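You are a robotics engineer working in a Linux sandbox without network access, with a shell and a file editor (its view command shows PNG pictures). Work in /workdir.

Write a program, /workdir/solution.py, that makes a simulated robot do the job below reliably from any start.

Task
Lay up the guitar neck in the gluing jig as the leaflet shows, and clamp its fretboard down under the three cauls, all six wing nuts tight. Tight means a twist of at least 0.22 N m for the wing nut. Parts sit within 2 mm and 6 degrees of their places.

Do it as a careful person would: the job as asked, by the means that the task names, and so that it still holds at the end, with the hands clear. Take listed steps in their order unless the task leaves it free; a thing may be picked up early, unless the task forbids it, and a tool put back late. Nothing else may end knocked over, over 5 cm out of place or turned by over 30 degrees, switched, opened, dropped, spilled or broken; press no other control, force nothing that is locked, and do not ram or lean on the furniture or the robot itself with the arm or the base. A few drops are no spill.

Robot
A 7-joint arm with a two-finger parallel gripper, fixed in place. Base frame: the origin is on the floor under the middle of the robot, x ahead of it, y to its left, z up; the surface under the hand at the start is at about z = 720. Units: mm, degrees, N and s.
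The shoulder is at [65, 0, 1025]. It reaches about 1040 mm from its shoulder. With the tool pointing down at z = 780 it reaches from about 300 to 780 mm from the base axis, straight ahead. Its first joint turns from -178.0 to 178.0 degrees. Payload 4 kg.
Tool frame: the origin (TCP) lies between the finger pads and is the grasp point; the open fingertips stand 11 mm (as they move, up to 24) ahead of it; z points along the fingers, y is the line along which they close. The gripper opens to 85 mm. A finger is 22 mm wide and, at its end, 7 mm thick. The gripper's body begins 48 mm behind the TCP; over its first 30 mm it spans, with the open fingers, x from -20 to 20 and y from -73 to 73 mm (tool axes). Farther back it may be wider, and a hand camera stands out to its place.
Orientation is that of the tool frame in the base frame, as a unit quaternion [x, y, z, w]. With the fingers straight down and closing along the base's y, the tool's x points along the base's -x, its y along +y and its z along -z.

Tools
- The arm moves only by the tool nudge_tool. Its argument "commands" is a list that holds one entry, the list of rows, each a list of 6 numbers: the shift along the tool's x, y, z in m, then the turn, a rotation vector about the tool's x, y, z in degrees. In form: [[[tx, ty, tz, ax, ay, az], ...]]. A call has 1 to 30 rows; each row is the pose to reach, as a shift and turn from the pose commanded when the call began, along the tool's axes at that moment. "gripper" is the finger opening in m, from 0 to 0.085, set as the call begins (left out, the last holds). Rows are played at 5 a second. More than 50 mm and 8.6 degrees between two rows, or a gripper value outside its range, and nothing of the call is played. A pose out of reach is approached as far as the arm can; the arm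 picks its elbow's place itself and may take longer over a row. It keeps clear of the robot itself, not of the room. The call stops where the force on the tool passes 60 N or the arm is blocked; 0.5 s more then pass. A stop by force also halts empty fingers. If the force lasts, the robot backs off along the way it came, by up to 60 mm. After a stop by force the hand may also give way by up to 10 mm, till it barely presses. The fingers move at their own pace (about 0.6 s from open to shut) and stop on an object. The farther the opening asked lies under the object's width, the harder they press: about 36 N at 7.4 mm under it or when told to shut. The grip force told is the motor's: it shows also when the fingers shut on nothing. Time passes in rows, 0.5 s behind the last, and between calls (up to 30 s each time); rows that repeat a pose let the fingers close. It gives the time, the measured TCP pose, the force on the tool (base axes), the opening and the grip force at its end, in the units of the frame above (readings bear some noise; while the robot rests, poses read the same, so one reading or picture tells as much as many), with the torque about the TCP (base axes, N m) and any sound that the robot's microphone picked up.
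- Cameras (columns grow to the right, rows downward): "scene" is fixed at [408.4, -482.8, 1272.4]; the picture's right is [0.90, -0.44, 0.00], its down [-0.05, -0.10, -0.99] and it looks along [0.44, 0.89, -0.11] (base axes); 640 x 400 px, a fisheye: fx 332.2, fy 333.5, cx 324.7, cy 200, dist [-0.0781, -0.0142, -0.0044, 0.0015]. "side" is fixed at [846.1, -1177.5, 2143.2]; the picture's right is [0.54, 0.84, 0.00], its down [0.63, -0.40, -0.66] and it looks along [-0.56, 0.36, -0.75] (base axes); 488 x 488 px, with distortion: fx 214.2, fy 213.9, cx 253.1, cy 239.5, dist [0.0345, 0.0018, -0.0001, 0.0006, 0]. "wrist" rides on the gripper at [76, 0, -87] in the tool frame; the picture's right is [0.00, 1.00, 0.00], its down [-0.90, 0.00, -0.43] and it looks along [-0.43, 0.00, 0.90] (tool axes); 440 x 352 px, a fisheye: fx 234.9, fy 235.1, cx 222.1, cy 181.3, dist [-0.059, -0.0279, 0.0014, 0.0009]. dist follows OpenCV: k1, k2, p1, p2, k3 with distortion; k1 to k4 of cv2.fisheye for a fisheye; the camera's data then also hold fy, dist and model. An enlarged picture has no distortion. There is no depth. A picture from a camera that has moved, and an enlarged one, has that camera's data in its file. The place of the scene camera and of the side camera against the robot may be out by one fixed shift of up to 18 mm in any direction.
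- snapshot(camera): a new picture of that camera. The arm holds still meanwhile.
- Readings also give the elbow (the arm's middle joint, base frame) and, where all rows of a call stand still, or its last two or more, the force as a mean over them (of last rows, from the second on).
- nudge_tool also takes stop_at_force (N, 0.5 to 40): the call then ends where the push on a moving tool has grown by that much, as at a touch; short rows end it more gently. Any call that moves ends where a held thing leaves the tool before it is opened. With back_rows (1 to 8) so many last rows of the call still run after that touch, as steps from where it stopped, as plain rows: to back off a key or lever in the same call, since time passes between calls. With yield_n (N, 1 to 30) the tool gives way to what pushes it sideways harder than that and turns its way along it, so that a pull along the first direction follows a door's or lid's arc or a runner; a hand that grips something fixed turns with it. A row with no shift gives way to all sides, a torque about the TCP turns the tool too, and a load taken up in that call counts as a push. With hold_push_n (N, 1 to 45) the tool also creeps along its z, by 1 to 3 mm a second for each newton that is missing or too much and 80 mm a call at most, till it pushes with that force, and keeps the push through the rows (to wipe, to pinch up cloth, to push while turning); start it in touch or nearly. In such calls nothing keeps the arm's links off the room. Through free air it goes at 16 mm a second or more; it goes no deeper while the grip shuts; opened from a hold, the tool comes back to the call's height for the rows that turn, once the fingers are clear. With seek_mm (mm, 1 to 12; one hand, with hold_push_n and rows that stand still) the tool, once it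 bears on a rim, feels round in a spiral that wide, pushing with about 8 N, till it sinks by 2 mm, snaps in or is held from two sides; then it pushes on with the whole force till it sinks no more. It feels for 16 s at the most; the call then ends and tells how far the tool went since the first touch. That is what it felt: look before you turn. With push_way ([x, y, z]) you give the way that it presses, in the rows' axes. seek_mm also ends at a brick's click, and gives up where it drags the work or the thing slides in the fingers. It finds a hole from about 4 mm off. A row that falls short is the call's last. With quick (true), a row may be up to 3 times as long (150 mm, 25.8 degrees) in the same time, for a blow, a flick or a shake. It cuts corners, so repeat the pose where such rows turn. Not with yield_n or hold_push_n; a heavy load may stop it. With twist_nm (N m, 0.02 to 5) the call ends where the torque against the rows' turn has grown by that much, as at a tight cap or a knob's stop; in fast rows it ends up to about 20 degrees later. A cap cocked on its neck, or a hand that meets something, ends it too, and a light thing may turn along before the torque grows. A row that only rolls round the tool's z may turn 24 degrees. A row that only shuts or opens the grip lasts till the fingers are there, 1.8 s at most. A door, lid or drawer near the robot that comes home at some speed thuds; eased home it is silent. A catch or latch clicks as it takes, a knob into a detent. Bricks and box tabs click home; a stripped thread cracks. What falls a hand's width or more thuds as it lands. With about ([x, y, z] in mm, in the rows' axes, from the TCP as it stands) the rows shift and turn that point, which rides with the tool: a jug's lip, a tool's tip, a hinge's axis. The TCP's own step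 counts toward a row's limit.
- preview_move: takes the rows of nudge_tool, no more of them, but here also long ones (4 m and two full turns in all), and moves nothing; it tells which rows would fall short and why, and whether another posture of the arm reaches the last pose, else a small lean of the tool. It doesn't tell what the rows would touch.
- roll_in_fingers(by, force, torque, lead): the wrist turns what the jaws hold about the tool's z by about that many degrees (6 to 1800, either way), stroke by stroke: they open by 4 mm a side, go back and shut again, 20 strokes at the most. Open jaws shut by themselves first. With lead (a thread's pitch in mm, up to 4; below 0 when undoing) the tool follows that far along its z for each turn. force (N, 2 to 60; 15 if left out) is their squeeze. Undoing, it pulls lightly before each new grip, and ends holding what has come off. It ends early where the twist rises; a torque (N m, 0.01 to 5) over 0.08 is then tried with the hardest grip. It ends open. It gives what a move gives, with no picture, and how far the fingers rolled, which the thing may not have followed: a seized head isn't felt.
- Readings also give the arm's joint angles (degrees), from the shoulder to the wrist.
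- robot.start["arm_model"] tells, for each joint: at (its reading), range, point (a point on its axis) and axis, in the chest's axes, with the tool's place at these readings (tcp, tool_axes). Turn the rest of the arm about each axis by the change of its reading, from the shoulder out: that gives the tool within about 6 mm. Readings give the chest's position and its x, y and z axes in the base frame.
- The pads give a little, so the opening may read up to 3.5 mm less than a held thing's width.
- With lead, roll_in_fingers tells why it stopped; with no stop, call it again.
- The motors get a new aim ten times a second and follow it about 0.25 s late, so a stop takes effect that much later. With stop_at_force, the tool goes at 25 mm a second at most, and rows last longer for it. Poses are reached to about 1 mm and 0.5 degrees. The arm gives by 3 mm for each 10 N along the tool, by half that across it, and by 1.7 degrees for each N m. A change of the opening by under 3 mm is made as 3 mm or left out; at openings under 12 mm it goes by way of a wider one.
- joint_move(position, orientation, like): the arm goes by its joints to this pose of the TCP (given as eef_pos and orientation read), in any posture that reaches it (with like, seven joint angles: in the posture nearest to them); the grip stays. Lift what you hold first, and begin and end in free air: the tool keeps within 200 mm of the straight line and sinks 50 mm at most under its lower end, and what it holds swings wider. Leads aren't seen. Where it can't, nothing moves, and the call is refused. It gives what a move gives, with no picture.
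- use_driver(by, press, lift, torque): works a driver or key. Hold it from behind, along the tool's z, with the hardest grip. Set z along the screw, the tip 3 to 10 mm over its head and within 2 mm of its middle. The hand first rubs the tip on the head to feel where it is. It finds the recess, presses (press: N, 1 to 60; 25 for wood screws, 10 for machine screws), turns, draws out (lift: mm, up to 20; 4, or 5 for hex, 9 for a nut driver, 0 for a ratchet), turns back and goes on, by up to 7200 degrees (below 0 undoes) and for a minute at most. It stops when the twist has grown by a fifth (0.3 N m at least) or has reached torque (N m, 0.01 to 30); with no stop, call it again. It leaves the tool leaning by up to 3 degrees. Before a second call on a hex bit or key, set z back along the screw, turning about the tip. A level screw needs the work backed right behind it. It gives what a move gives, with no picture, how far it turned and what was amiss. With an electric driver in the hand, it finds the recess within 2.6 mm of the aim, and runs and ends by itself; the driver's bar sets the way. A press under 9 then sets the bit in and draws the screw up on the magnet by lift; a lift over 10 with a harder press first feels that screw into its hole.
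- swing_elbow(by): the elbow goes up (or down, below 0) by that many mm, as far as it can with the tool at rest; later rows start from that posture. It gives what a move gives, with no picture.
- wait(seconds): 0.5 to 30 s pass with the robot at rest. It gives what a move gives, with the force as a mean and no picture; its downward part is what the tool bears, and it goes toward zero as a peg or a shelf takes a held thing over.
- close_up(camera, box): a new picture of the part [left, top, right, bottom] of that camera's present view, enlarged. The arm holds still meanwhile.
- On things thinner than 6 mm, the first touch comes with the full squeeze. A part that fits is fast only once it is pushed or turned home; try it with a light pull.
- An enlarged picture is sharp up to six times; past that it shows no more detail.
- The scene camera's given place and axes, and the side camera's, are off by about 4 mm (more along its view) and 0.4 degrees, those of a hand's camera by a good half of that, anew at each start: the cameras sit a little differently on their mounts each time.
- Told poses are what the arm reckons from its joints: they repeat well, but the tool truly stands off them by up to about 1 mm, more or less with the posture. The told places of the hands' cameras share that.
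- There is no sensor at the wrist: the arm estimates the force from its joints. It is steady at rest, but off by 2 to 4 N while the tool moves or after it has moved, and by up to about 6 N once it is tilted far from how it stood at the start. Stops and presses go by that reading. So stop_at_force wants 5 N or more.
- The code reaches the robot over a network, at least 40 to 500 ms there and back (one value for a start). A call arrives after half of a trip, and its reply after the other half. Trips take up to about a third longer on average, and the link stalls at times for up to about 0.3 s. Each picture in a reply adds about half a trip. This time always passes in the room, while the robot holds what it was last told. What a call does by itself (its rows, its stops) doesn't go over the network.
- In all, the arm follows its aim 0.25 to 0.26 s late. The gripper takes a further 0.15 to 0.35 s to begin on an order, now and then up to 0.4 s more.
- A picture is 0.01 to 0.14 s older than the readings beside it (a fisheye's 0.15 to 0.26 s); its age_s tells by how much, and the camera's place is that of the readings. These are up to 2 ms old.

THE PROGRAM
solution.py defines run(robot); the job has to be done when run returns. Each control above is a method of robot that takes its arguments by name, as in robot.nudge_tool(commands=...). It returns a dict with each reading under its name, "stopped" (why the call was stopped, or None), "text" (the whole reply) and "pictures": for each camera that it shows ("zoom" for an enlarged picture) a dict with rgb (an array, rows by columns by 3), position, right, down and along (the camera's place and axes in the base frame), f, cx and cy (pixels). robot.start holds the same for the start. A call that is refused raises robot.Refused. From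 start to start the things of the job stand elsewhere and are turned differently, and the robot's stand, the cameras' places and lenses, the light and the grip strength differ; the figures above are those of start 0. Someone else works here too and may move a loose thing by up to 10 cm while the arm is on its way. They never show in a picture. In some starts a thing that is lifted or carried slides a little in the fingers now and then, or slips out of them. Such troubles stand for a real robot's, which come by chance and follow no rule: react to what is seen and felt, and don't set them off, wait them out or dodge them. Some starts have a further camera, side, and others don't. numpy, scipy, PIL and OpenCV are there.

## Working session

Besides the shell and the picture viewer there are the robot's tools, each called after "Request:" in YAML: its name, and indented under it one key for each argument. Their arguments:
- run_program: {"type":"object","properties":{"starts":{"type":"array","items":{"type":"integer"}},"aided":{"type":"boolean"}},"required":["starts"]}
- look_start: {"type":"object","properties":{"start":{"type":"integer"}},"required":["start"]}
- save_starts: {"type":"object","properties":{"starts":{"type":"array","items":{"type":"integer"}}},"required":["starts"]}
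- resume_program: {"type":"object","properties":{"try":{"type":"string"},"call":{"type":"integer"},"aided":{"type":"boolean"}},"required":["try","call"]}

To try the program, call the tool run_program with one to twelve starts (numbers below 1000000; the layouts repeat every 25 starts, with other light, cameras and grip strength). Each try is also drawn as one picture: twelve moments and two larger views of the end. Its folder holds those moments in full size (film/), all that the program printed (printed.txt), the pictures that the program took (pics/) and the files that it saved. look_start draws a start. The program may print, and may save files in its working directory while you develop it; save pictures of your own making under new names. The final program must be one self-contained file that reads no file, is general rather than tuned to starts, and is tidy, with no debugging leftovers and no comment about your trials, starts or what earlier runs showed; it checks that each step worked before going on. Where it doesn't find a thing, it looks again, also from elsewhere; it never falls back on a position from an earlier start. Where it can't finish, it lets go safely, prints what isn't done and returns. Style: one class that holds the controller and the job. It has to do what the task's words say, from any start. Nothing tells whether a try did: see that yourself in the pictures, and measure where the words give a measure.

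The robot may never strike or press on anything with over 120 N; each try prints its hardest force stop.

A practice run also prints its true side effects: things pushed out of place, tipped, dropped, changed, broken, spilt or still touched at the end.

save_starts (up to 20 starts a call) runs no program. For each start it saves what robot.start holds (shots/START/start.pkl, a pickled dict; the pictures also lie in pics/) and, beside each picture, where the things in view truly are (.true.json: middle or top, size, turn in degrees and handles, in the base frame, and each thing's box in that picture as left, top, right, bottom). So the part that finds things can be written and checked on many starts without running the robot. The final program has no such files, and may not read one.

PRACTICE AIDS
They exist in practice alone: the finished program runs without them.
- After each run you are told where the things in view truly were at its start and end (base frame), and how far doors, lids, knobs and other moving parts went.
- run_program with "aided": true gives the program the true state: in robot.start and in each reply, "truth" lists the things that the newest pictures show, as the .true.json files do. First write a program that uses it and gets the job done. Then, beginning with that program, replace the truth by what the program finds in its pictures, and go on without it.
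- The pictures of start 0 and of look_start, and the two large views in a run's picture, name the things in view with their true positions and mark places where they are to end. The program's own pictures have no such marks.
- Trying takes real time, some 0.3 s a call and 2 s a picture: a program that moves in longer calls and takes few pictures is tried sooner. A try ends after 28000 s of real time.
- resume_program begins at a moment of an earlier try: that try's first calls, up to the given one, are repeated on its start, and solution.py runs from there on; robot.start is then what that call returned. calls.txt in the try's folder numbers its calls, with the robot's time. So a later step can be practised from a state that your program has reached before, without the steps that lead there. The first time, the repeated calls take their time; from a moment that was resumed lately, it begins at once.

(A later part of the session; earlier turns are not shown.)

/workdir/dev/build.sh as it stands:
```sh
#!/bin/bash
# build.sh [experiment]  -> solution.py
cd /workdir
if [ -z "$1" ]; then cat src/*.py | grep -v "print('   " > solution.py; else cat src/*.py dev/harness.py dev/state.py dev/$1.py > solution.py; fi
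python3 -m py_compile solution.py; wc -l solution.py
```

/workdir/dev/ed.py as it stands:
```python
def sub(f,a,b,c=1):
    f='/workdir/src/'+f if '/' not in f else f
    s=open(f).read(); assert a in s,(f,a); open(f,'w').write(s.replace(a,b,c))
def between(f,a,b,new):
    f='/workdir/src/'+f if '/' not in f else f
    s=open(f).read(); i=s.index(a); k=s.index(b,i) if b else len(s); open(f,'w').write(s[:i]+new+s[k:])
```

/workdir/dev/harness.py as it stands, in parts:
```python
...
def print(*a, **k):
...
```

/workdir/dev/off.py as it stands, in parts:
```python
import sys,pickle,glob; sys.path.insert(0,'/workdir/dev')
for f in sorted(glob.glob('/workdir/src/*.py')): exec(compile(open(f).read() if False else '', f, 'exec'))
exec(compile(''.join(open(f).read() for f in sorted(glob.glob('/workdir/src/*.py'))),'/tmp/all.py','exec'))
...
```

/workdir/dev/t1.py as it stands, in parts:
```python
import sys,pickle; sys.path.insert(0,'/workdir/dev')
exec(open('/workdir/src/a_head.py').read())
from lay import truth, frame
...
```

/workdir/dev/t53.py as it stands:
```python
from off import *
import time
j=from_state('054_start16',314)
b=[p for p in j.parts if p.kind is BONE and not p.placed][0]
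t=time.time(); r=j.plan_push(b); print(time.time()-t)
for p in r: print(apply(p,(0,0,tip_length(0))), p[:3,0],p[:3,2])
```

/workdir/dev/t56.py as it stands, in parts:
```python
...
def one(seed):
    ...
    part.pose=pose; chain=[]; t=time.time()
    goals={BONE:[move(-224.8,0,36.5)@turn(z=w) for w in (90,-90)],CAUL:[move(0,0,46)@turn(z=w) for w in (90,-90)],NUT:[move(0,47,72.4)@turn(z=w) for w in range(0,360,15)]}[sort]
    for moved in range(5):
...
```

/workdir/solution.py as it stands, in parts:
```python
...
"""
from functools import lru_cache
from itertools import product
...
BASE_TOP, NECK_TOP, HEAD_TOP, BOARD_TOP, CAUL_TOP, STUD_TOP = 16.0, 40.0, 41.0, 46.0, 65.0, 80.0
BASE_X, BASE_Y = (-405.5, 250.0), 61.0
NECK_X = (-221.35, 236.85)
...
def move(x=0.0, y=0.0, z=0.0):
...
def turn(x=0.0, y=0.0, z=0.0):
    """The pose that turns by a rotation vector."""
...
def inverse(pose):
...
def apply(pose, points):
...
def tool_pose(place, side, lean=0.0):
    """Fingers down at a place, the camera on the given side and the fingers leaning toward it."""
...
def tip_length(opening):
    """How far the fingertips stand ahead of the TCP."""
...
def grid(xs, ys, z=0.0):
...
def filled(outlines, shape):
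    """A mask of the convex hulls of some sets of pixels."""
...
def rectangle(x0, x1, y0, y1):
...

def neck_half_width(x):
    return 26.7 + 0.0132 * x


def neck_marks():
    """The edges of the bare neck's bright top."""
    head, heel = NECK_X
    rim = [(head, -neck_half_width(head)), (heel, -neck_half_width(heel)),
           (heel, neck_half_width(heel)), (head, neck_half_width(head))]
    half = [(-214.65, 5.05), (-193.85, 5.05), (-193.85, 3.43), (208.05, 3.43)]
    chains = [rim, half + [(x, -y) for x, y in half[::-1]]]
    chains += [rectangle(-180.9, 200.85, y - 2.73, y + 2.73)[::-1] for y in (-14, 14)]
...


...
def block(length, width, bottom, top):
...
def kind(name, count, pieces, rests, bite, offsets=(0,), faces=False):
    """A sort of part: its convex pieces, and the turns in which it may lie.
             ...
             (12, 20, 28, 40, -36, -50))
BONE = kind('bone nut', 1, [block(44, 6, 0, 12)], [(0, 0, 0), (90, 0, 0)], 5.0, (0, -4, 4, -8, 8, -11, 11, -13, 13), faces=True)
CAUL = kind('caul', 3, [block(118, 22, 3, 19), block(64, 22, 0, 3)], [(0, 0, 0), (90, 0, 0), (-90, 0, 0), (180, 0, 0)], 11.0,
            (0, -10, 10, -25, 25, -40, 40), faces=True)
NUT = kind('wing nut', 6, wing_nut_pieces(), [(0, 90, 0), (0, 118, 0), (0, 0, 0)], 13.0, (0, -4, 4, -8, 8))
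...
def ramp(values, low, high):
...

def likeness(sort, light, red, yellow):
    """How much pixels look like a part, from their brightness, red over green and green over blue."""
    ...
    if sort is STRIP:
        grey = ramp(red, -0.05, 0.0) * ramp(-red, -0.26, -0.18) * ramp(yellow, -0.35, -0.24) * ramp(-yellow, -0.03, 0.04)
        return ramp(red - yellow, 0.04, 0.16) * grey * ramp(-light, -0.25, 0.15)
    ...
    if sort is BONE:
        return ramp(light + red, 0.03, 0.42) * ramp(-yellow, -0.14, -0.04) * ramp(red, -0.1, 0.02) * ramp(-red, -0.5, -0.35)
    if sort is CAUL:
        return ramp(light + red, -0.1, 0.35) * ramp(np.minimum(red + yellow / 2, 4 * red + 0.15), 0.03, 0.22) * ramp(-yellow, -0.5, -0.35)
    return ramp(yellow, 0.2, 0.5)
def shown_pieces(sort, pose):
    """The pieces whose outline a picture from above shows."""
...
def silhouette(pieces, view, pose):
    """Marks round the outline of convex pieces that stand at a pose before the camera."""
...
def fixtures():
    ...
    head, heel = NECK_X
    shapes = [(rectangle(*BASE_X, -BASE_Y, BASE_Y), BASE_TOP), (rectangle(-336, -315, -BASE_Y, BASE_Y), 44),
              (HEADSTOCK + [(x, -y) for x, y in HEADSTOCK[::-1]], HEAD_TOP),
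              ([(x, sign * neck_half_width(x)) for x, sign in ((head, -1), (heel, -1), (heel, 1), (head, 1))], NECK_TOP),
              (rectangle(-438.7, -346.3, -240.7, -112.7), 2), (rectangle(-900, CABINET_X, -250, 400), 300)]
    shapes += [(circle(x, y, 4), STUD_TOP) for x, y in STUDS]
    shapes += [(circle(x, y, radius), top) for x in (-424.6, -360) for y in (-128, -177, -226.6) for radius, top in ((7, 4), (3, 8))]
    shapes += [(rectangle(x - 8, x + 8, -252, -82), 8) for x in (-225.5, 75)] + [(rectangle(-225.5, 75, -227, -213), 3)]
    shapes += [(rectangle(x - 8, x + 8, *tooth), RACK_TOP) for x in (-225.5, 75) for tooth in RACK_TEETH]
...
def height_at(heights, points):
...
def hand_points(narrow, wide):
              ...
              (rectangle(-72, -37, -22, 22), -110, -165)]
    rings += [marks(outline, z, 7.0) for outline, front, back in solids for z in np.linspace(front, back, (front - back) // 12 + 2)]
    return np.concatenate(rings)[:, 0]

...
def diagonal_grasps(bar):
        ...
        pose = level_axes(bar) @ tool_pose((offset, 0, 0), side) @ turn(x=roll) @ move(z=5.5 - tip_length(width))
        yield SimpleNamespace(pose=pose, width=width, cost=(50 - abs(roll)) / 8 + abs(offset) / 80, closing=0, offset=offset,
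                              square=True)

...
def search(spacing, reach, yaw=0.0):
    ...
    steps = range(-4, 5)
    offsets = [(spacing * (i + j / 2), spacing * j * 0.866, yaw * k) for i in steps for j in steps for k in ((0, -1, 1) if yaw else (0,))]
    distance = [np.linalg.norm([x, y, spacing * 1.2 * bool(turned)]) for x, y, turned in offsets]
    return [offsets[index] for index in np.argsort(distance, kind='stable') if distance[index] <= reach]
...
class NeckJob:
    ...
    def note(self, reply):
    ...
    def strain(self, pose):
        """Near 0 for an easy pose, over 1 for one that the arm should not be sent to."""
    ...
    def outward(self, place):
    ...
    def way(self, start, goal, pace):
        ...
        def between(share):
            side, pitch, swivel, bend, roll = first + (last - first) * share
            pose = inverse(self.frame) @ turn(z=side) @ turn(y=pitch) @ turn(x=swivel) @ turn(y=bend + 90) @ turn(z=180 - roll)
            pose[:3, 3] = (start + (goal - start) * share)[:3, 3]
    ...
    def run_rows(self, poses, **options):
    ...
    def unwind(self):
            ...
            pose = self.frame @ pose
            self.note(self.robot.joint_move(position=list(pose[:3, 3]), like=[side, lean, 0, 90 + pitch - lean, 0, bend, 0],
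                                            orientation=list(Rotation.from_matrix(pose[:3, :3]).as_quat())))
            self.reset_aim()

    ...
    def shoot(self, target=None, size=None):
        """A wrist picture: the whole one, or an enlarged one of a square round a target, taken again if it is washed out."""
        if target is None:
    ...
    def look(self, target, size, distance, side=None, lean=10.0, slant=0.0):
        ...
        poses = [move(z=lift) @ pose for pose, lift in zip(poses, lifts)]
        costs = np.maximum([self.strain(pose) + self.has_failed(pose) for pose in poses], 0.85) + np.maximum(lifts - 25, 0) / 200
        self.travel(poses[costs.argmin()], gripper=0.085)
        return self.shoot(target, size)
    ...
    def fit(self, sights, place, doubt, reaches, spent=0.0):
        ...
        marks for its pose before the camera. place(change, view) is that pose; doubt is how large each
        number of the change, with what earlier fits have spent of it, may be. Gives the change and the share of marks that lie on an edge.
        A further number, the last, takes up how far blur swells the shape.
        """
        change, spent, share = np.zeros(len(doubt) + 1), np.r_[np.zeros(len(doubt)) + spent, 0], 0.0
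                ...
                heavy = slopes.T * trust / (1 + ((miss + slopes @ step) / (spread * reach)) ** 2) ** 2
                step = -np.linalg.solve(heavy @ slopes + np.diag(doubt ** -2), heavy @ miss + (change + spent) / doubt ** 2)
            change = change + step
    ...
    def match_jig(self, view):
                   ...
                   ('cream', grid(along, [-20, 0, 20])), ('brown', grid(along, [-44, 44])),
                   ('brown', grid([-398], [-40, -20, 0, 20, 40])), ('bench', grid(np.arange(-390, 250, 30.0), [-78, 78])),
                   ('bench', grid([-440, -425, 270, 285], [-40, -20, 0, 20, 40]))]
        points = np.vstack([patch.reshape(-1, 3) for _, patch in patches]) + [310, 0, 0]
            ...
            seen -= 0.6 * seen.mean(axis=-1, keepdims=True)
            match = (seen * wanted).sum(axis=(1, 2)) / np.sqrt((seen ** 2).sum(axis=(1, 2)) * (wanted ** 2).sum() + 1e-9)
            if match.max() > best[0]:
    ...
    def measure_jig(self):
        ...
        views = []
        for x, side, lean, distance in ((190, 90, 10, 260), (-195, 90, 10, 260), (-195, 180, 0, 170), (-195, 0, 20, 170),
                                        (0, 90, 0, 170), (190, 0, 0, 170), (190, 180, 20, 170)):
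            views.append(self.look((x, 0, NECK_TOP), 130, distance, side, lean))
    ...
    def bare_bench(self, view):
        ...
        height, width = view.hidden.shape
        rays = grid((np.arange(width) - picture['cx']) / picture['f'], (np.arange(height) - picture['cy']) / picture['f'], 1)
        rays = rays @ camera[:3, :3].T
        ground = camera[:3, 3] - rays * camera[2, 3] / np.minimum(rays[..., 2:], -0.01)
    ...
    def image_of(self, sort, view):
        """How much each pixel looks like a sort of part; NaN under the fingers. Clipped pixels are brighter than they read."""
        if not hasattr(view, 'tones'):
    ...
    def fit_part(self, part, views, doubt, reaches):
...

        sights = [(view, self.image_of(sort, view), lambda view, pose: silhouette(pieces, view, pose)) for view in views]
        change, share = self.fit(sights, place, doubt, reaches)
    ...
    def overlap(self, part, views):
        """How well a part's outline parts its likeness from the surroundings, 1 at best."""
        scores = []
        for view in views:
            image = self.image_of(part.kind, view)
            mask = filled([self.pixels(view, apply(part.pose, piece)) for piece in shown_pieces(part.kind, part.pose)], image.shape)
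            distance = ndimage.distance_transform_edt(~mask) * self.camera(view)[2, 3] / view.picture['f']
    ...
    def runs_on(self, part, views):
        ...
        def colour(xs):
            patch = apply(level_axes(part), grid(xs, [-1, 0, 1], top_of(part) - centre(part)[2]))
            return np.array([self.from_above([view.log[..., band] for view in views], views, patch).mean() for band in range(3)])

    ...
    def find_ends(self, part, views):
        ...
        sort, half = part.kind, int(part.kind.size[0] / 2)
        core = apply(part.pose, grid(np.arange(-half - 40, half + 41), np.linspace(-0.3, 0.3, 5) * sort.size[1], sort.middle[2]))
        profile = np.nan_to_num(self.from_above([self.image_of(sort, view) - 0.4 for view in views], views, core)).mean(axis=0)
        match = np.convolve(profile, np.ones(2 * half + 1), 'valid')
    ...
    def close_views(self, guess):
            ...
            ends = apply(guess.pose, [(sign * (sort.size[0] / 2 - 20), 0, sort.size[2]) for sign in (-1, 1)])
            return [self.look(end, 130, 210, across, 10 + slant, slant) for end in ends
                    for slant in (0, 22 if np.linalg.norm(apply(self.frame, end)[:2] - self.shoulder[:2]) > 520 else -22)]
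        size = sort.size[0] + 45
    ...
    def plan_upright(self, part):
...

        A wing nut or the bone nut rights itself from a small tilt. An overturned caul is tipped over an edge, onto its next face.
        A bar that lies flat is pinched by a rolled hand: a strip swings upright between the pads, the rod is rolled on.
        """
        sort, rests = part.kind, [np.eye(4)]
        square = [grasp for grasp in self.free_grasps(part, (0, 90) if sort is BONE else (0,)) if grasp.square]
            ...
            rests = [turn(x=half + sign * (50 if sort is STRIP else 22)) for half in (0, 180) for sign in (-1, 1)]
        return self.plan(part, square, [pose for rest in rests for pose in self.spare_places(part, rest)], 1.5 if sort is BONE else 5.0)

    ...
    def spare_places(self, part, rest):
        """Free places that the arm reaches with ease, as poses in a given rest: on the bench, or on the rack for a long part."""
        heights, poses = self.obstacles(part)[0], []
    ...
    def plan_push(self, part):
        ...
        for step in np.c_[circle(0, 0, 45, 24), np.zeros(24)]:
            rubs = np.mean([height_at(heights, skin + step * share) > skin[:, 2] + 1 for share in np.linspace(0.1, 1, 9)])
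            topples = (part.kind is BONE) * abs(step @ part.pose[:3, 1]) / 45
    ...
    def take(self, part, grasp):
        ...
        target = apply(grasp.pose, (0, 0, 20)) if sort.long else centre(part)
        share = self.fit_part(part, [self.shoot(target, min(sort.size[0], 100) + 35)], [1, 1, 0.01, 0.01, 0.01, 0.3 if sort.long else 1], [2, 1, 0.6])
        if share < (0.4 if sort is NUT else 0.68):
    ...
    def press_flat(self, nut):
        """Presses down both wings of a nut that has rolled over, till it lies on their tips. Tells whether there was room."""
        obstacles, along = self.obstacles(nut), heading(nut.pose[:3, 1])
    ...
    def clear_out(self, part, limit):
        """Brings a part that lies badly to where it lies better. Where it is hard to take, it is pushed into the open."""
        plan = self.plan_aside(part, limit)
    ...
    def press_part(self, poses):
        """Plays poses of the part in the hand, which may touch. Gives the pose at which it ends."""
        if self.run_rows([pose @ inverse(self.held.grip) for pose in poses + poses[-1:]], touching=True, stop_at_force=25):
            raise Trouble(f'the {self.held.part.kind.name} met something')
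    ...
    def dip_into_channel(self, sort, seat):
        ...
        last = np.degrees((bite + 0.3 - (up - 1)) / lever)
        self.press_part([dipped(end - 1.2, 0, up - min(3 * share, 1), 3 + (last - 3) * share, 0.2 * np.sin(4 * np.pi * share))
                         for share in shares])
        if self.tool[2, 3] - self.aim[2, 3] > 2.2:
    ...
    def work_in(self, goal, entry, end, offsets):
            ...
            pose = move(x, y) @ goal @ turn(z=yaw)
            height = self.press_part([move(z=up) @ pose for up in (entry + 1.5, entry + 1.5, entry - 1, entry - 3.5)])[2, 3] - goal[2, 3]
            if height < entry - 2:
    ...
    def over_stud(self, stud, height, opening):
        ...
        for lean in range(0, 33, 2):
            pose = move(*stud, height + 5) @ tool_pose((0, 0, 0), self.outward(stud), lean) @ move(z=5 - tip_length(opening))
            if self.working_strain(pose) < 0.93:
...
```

```bash
cd /workdir/dev; cp -r ../src /tmp/src_before; python3 - <<'E'
from ed import *
import glob
def S(a,b):
    fs=[f for f in glob.glob('/workdir/src/*.py') if a in open(f).read()]; assert len(fs)==1,(a,fs); sub(fs[0],a,b)
S("""BONE = kind('bone nut', 1, [block(44, 6, 0, 12)], [(0, 0, 0), (90, 0, 0)], 5.0, (0, -4, 4, -8, 8, -11, 11, -13, 13), faces=True)""",
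"""BONE = kind('bone nut', 1, [block(44, 6, 0, 12)], [(0, 0, 0), (90, 0, 0)], 5.0, (0, -4, 4, -8, 8, -11, 11, -13, 13),
            faces=True)""")
S("""[block(118, 22, 3, 19), block(64, 22, 0, 3)], [(0, 0, 0), (90, 0, 0), (-90, 0, 0), (180, 0, 0)], 11.0,
            (0,""","""[block(118, 22, 3, 19), block(64, 22, 0, 3)], [(roll, 0, 0) for roll in (0, 90, -90, 180)], 11.0,
            (0,""")
S("""def likeness(""",'''def band(values, low, start, end, high):
    """1 from a start to an end, falling to 0 at a low and a high."""
    return ramp(values, low, start) * ramp(-values, -high, -end)


def likeness(''')
S("""        grey = ramp(red, -0.05, 0.0) * ramp(-red, -0.26, -0.18) * ramp(yellow, -0.35, -0.24) * ramp(-yellow, -0.03, 0.04)""",
"""        grey = band(red, -0.05, 0.0, 0.18, 0.26) * band(yellow, -0.35, -0.24, -0.04, 0.03)""")
S("""ramp(-yellow, -0.14, -0.04) * ramp(red, -0.1, 0.02) * ramp(-red, -0.5, -0.35)""","""ramp(-yellow, -0.14, -0.04) * band(red, -0.1, 0.02, 0.35, 0.5)""")
S("""        return ramp(light + red, -0.1, 0.35) * ramp(np.minimum(red + yellow / 2, 4 * red + 0.15), 0.03, 0.22) * ramp(-yellow, -0.5, -0.35)""",
"""        warm = ramp(np.minimum(red + yellow / 2, 4 * red + 0.15), 0.03, 0.22)
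        return ramp(light + red, -0.1, 0.35) * warm * ramp(-yellow, -0.5, -0.35)""")
S("""def neck_marks():
    \"\"\"The edges of the bare neck's bright top.\"\"\"
    head, heel = NECK_X
    rim = [(head, -neck_half_width(head)), (heel, -neck_half_width(heel)),
           (heel, neck_half_width(heel)), (head, neck_half_width(head))]
""","""def neck_marks():
    \"\"\"The edges of the bare neck's bright top.\"\"\"
""")
S("""def neck_half_width(x):
    return 26.7 + 0.0132 * x
""","""def neck_rim():
    head, heel = NECK_X
    return [(x, sign * (26.7 + 0.0132 * x)) for x, sign in ((head, -1), (heel, -1), (heel, 1), (head, 1))]
""")
S("chains = [rim, half","chains = [neck_rim(), half")
S("""    head, heel = NECK_X
    shapes = [(rectangle(*BASE_X""","""    shapes = [(rectangle(*BASE_X""")
S("""HEAD_TOP),
              ([(x, sign * neck_half_width(x)) for x, sign in ((head, -1), (heel, -1), (heel, 1), (head, 1))], NECK_TOP),
""","""HEAD_TOP), (neck_rim(), NECK_TOP),
""")
S("""for y in (-128, -177, -226.6) for radius, top""","""for y in (-128, -177, -226.6)
               for radius, top""")
S("""for outline, front, back in solids for z in""","""for outline, front, back in solids
              for z in""")
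S("""        yield SimpleNamespace(pose=pose, width=width, cost=(50 - abs(roll)) / 8 + abs(offset) / 80, closing=0, offset=offset,
                              square=True)""","""        cost = (50 - abs(roll)) / 8 + abs(offset) / 80
        yield SimpleNamespace(pose=pose, width=width, cost=cost, closing=0, offset=offset, square=True)""")
S("""    offsets = [(spacing * (i + j / 2), spacing * j * 0.866, yaw * k) for i in steps for j in steps for k in ((0, -1, 1) if yaw else (0,))]""",
"""    offsets = [(spacing * (i + j / 2), spacing * j * 0.866, yaw * k)
               for i, j, k in product(steps, steps, (0, -1, 1) if yaw else (0,))]""")
S("""            pose = inverse(self.frame) @ turn(z=side) @ turn(y=pitch) @ turn(x=swivel) @ turn(y=bend + 90) @ turn(z=180 - roll)""",
"""            forearm = inverse(self.frame) @ turn(z=side) @ turn(y=pitch)
            pose = forearm @ turn(x=swivel) @ turn(y=bend + 90) @ turn(z=180 - roll)""")
S("""            self.note(self.robot.joint_move(position=list(pose[:3, 3]), like=[side, lean, 0, 90 + pitch - lean, 0, bend, 0],
                                            orientation=list(Rotation.from_matrix(pose[:3, :3]).as_quat())))""",
"""            self.note(self.robot.joint_move(position=list(pose[:3, 3]),
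                                            orientation=list(Rotation.from_matrix(pose[:3, :3]).as_quat()),
                                            like=[side, lean, 0, 90 + pitch - lean, 0, bend, 0]))""")
S('''"""A wrist picture: the whole one, or an enlarged one of a square round a target, taken again if it is washed out."""''',
  '''"""A wrist picture: the whole one, or an enlarged square round a target, taken again if it is washed out."""''')
S("""        costs = np.maximum([self.strain(pose) + self.has_failed(pose) for pose in poses], 0.85) + np.maximum(lifts - 25, 0) / 200
""","""        strains = [self.strain(pose) + self.has_failed(pose) for pose in poses]
        costs = np.maximum(strains, 0.85) + np.maximum(lifts - 25, 0) / 200
""")
S("""        number of the change, with what earlier fits have spent of it, may be. Gives the change and the share of marks that lie on an edge.
        A further number, the last, takes up how far blur swells the shape.
""","""        number of the change, with what earlier fits have spent of it, may be. A further number, the last,
        takes up how far blur swells the shape. Gives the change and the share of marks that lie on an edge.
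""")
S("""                step = -np.linalg.solve(heavy @ slopes + np.diag(doubt ** -2), heavy @ miss + (change + spent) / doubt ** 2)""",
"""                pull = heavy @ miss + (change + spent) / doubt ** 2
                step = -np.linalg.solve(heavy @ slopes + np.diag(doubt ** -2), pull)""")
S("""[-40, -20, 0, 20, 40])), ('bench', grid(np.arange(-390""","""[-40, -20, 0, 20, 40])),
                   ('bench', grid(np.arange(-390""")
S("""            match = (seen * wanted).sum(axis=(1, 2)) / np.sqrt((seen ** 2).sum(axis=(1, 2)) * (wanted ** 2).sum() + 1e-9)""",
"""            spread = np.sqrt((seen ** 2).sum(axis=(1, 2)) * (wanted ** 2).sum() + 1e-9)
            match = (seen * wanted).sum(axis=(1, 2)) / spread""")
S("""        for x, side, lean, distance in ((190, 90, 10, 260), (-195, 90, 10, 260), (-195, 180, 0, 170), (-195, 0, 20, 170),
                                        (0, 90, 0, 170), (190, 0, 0, 170), (190, 180, 20, 170)):""",
"""        for x, side, lean, distance in ((190, 90, 10, 260), (-195, 90, 10, 260), (-195, 180, 0, 170),
                                        (-195, 0, 20, 170), (0, 90, 0, 170), (190, 0, 0, 170), (190, 180, 20, 170)):""")
S("""        rays = grid((np.arange(width) - picture['cx']) / picture['f'], (np.arange(height) - picture['cy']) / picture['f'], 1)
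        rays = rays @ camera[:3, :3].T""","""        rays = grid(np.arange(width) - picture['cx'], np.arange(height) - picture['cy'], picture['f']) / picture['f']
        rays = rays @ camera[:3, :3].T""")
S('''"""How much each pixel looks like a sort of part; NaN under the fingers. Clipped pixels are brighter than they read."""''',
  '''"""How much each pixel looks like a sort of part; NaN under the fingers. Clipped pixels count as brighter."""''')
S("""        sights = [(view, self.image_of(sort, view), lambda view, pose: silhouette(pieces, view, pose)) for view in views]""",
"""        sights = [(view, self.image_of(sort, view), partial(silhouette, pieces)) for view in views]""")
S("from functools import lru_cache","from functools import lru_cache, partial")
S("""        scores = []
        for view in views:
            image = self.image_of(part.kind, view)
            mask = filled([self.pixels(view, apply(part.pose, piece)) for piece in shown_pieces(part.kind, part.pose)], image.shape)""",
"""        pieces, scores = shown_pieces(part.kind, part.pose), []
        for view in views:
            image = self.image_of(part.kind, view)
            mask = filled([self.pixels(view, apply(part.pose, piece)) for piece in pieces], image.shape)""")
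S("""            return np.array([self.from_above([view.log[..., band] for view in views], views, patch).mean() for band in range(3)])""",
"""            return np.array([self.from_above([view.log[..., channel] for view in views], views, patch).mean()
                             for channel in range(3)])""")
S("""        core = apply(part.pose, grid(np.arange(-half - 40, half + 41), np.linspace(-0.3, 0.3, 5) * sort.size[1], sort.middle[2]))
        profile = np.nan_to_num(self.from_above([self.image_of(sort, view) - 0.4 for view in views], views, core)).mean(axis=0)""",
"""        core = grid(np.arange(-half - 40, half + 41), np.linspace(-0.3, 0.3, 5) * sort.size[1], sort.middle[2])
        images = [self.image_of(sort, view) - 0.4 for view in views]
        profile = self.from_above(images, views, apply(part.pose, core)).mean(axis=0)""")
S("""            return [self.look(end, 130, 210, across, 10 + slant, slant) for end in ends
                    for slant in (0, 22 if np.linalg.norm(apply(self.frame, end)[:2] - self.shoulder[:2]) > 520 else -22)]""",
"""            reaches = np.linalg.norm((apply(self.frame, ends) - self.shoulder)[:, :2], axis=1)
            return [self.look(end, 130, 210, across, 10 + slant, slant) for end, reach in zip(ends, reaches)
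                    for slant in (0, 22 if reach > 520 else -22)]""")
S("""        A wing nut or the bone nut rights itself from a small tilt. An overturned caul is tipped over an edge, onto its next face.
        A bar that lies flat is pinched by a rolled hand: a strip swings upright between the pads, the rod is rolled on.
""","""        A wing nut or the bone nut rights itself from a small tilt. An overturned caul is tipped over an edge,
        onto its next face. A bar that lies flat is pinched by a rolled hand: a strip swings upright between
        the pads, the rod is rolled on.
""")
S("""        return self.plan(part, square, [pose for rest in rests for pose in self.spare_places(part, rest)], 1.5 if sort is BONE else 5.0)""",
"""        places = [pose for rest in rests for pose in self.spare_places(part, rest)]
        return self.plan(part, square, places, 1.5 if sort is BONE else 5.0)""")
S('''"""Free places that the arm reaches with ease, as poses in a given rest: on the bench, or on the rack for a long part."""''',
  '''"""Free places within easy reach, as poses in a given rest: on the bench, or on the rack for a long part."""''')
S("""            rubs = np.mean([height_at(heights, skin + step * share) > skin[:, 2] + 1 for share in np.linspace(0.1, 1, 9)])""",
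"""            swept = skin + step * np.linspace(0.1, 1, 9)[:, None, None]
            rubs = np.mean(height_at(heights, swept) > skin[:, 2] + 1)""")
S("""        share = self.fit_part(part, [self.shoot(target, min(sort.size[0], 100) + 35)], [1, 1, 0.01, 0.01, 0.01, 0.3 if sort.long else 1], [2, 1, 0.6])""",
"""        view = self.shoot(target, min(sort.size[0], 100) + 35)
        share = self.fit_part(part, [view], [1, 1, 0.01, 0.01, 0.01, 0.3 if sort.long else 1], [2, 1, 0.6])""")
S('''"""Presses down both wings of a nut that has rolled over, till it lies on their tips. Tells whether there was room."""''',
  '''"""Presses down both wings of a rolled nut, till it lies on their tips. Tells whether there was room."""''')
S('''"""Brings a part that lies badly to where it lies better. Where it is hard to take, it is pushed into the open."""''',
  '''"""Brings a part that lies badly to where it lies better. One that is hard to take is pushed into the open."""''')
S("""        if self.run_rows([pose @ inverse(self.held.grip) for pose in poses + poses[-1:]], touching=True, stop_at_force=25):""",
"""        rows = [pose @ inverse(self.held.grip) for pose in poses + poses[-1:]]
        if self.run_rows(rows, touching=True, stop_at_force=25):""")
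S("""        self.press_part([dipped(end - 1.2, 0, up - min(3 * share, 1), 3 + (last - 3) * share, 0.2 * np.sin(4 * np.pi * share))
                         for share in shares])""","""        self.press_part([dipped(end - 1.2, 0, up - min(3 * share, 1), 3 + (last - 3) * share,
                                0.2 * np.sin(4 * np.pi * share)) for share in shares])""")
S("""            height = self.press_part([move(z=up) @ pose for up in (entry + 1.5, entry + 1.5, entry - 1, entry - 3.5)])[2, 3] - goal[2, 3]""",
"""            height = self.press_part([move(z=entry + up) @ pose for up in (1.5, 1.5, -1, -3.5)])[2, 3] - goal[2, 3]""")
S("""            pose = move(*stud, height + 5) @ tool_pose((0, 0, 0), self.outward(stud), lean) @ move(z=5 - tip_length(opening))""",
"""            pose = tool_pose((*stud, height + 5), self.outward(stud), lean) @ move(z=5 - tip_length(opening))""")
E
./build.sh; awk 'length>120{print NR": "$0}' ../solution.py; grep -n "neck_half_width\|PINS\|BASE_TOP\|HEAD_TOP" ../solution.py | cut -c1-100
python3 - <<'E'
import ast,re
s=open('/workdir/solution.py').read(); t=ast.parse(s)
names=[n.name for n in ast.walk(t) if isinstance(n,(ast.FunctionDef,))]+[x.id for n in t.body if isinstance(n,ast.Assign) for x in ast.walk(n.targets[0]) if isinstance(x,ast.Name)]
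print([n for n in names if len(re.findall(r'\b'+n+r'\b',s))<2])
# unused locals
for f in ast.walk(t):
    if isinstance(f,ast.FunctionDef):
        st={n.id for n in ast.walk(f) if isinstance(n,ast.Name) and isinstance(n.ctx,ast.Store)}|{a.arg for a in f.args.args}; ld={n.id for n in ast.walk(f) if isinstance(n,ast.Name) and isinstance(n.ctx,ast.Load)}
        if st-ld-{'_'}: print(f.name,st-ld-{'_'})
E
```

```text
1811 solution.py
21:BASE_TOP, NECK_TOP, HEAD_TOP, BOARD_TOP, CAUL_TOP, STUD_TOP = 16.0, 40.0, 41.0, 46.0, 65.0, 80.0
26:PINS = [(-207.1, 12.0), (223.0, 12.0)]
352:    shapes = [(rectangle(*BASE_X, -BASE_Y, BASE_Y), BASE_TOP), (rectangle(-336, -315, -BASE_Y, B
353:              (HEADSTOCK + [(x, -y) for x, y in HEADSTOCK[::-1]], HEAD_TOP), (neck_rim(), NECK_T
1618:        place = (centre(bone)[0] - 2, 0, HEAD_TOP + 1.3 - tip_length(0) + tip_length(44))
['__init__', 'PINS']
edges_near {'self'}
brightness {'self'}
lifts {'self'}
reject {'self'}
```

```bash
cd /workdir/dev; python3 - <<'E'
from ed import *
sub('a_head.py',"PINS = [(-207.1, 12.0), (223.0, 12.0)]\n","")
E
python3 t51.py "carbon strip,bone nut,truss rod,fretboard,caul" 049 | grep -v "^   True"; python3 t56.py 0 12; python3 t53.py; ./build.sh; cp ../solution.py final_2.py; grep -n "print(" ../solution.py
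```

```text
carbon strip 8 true, 8 accepted; xy err max 1.4 z err [-4.4  -4.33 -2.    0.01  3.3 ]
bone nut 4 true, 4 accepted; xy err max 1.6 z err [-1.6  -1.33 -0.45  0.01  0.1 ]
truss rod 4 true, 4 accepted; xy err max 10.3 z err [-1.3  -1.09 -0.6  -0.46 -0.4 ]
fretboard 4 true, 4 accepted; xy err max 1.5 z err [-0.8  -0.65 -0.15  0.21  0.3 ]
caul 7 true, 6 accepted; xy err max 1.4 z err [-6.9  -4.3  -1.35 -0.35 -0.1 ]
   False 0.11 0.47 was 0.07 0.41 049_start15 336 [ 0.4 -0.7  0.2] [ 347. -178.    9.] tilt 0
4.519526243209839
[ 46.92 -75.5   10.2 ] [0. 1. 0.] [ 0. -0. -1.]
[ 10.92 -75.5   10.2 ] [0. 1. 0.] [ 0. -0. -1.]
1810 solution.py
1790:                print(f'Trouble: {trouble}.')
1804:            print('Not done: ' + ', '.join(name for name, *_ in steps) + '.')
1806:            print('The neck is laid up, and all six wing nuts are tight.')
multiprocessing.pool.RemoteTraceback: 
"""
Traceback (most recent call last):
  File "/workdir/dev/t56.py", line 12, in one
    x=rng.uniform(*{BONE:(-260,410),NUT:(-620,100),CAUL:(0,400)}[sort]); y=rng.uniform(-290,70)
                   ^^^^^^^^^^^^^^^^^^^^^^^^^^^^^^^^^^^^^^^^^^^^^
TypeError: unhashable type: 'types.SimpleNamespace'
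"""

The above exception was the direct cause of the following exception:

Traceback (most recent call last):
  File "/workdir/dev/t56.py", line 29, in <module>
    with Pool(2) as P: res=P.map(one,range(int(sys.argv[1]),int(sys.argv[2])),1)
                           ~~~~~^^^^^^^^^^^^^^^^^^^^^^^^^^^^^^^^^^^^^^^^^^^^^^^^
TypeError: unhashable type: 'types.SimpleNamespace'
```

```bash
cd /workdir/dev; sed -i "s/{BONE:(-260,410),NUT:(-620,100),CAUL:(0,400)}\[sort\]/{'b':(-260,410),'w':(-620,100),'c':(0,400)}[sort.name[0]]/; s/goals={BONE:/goals={'b':/; s/\],CAUL:\[move/],'c':[move/; s/\],NUT:\[move/],'w':[move/; s/range(0,360,15)\]}\[sort\]/range(0,360,15)]}[sort.name[0]]/" t56.py; python3 t56.py 0 18; cmp ../solution.py final_2.py && echo same
```

```text
Counter({('wing nut', 'aside'): 6, ('caul', 'go'): 6, ('bone nut', 'aside'): 3, ('bone nut', 'go'): 2, ('bone nut', 'push', 'go'): 1})
same
```

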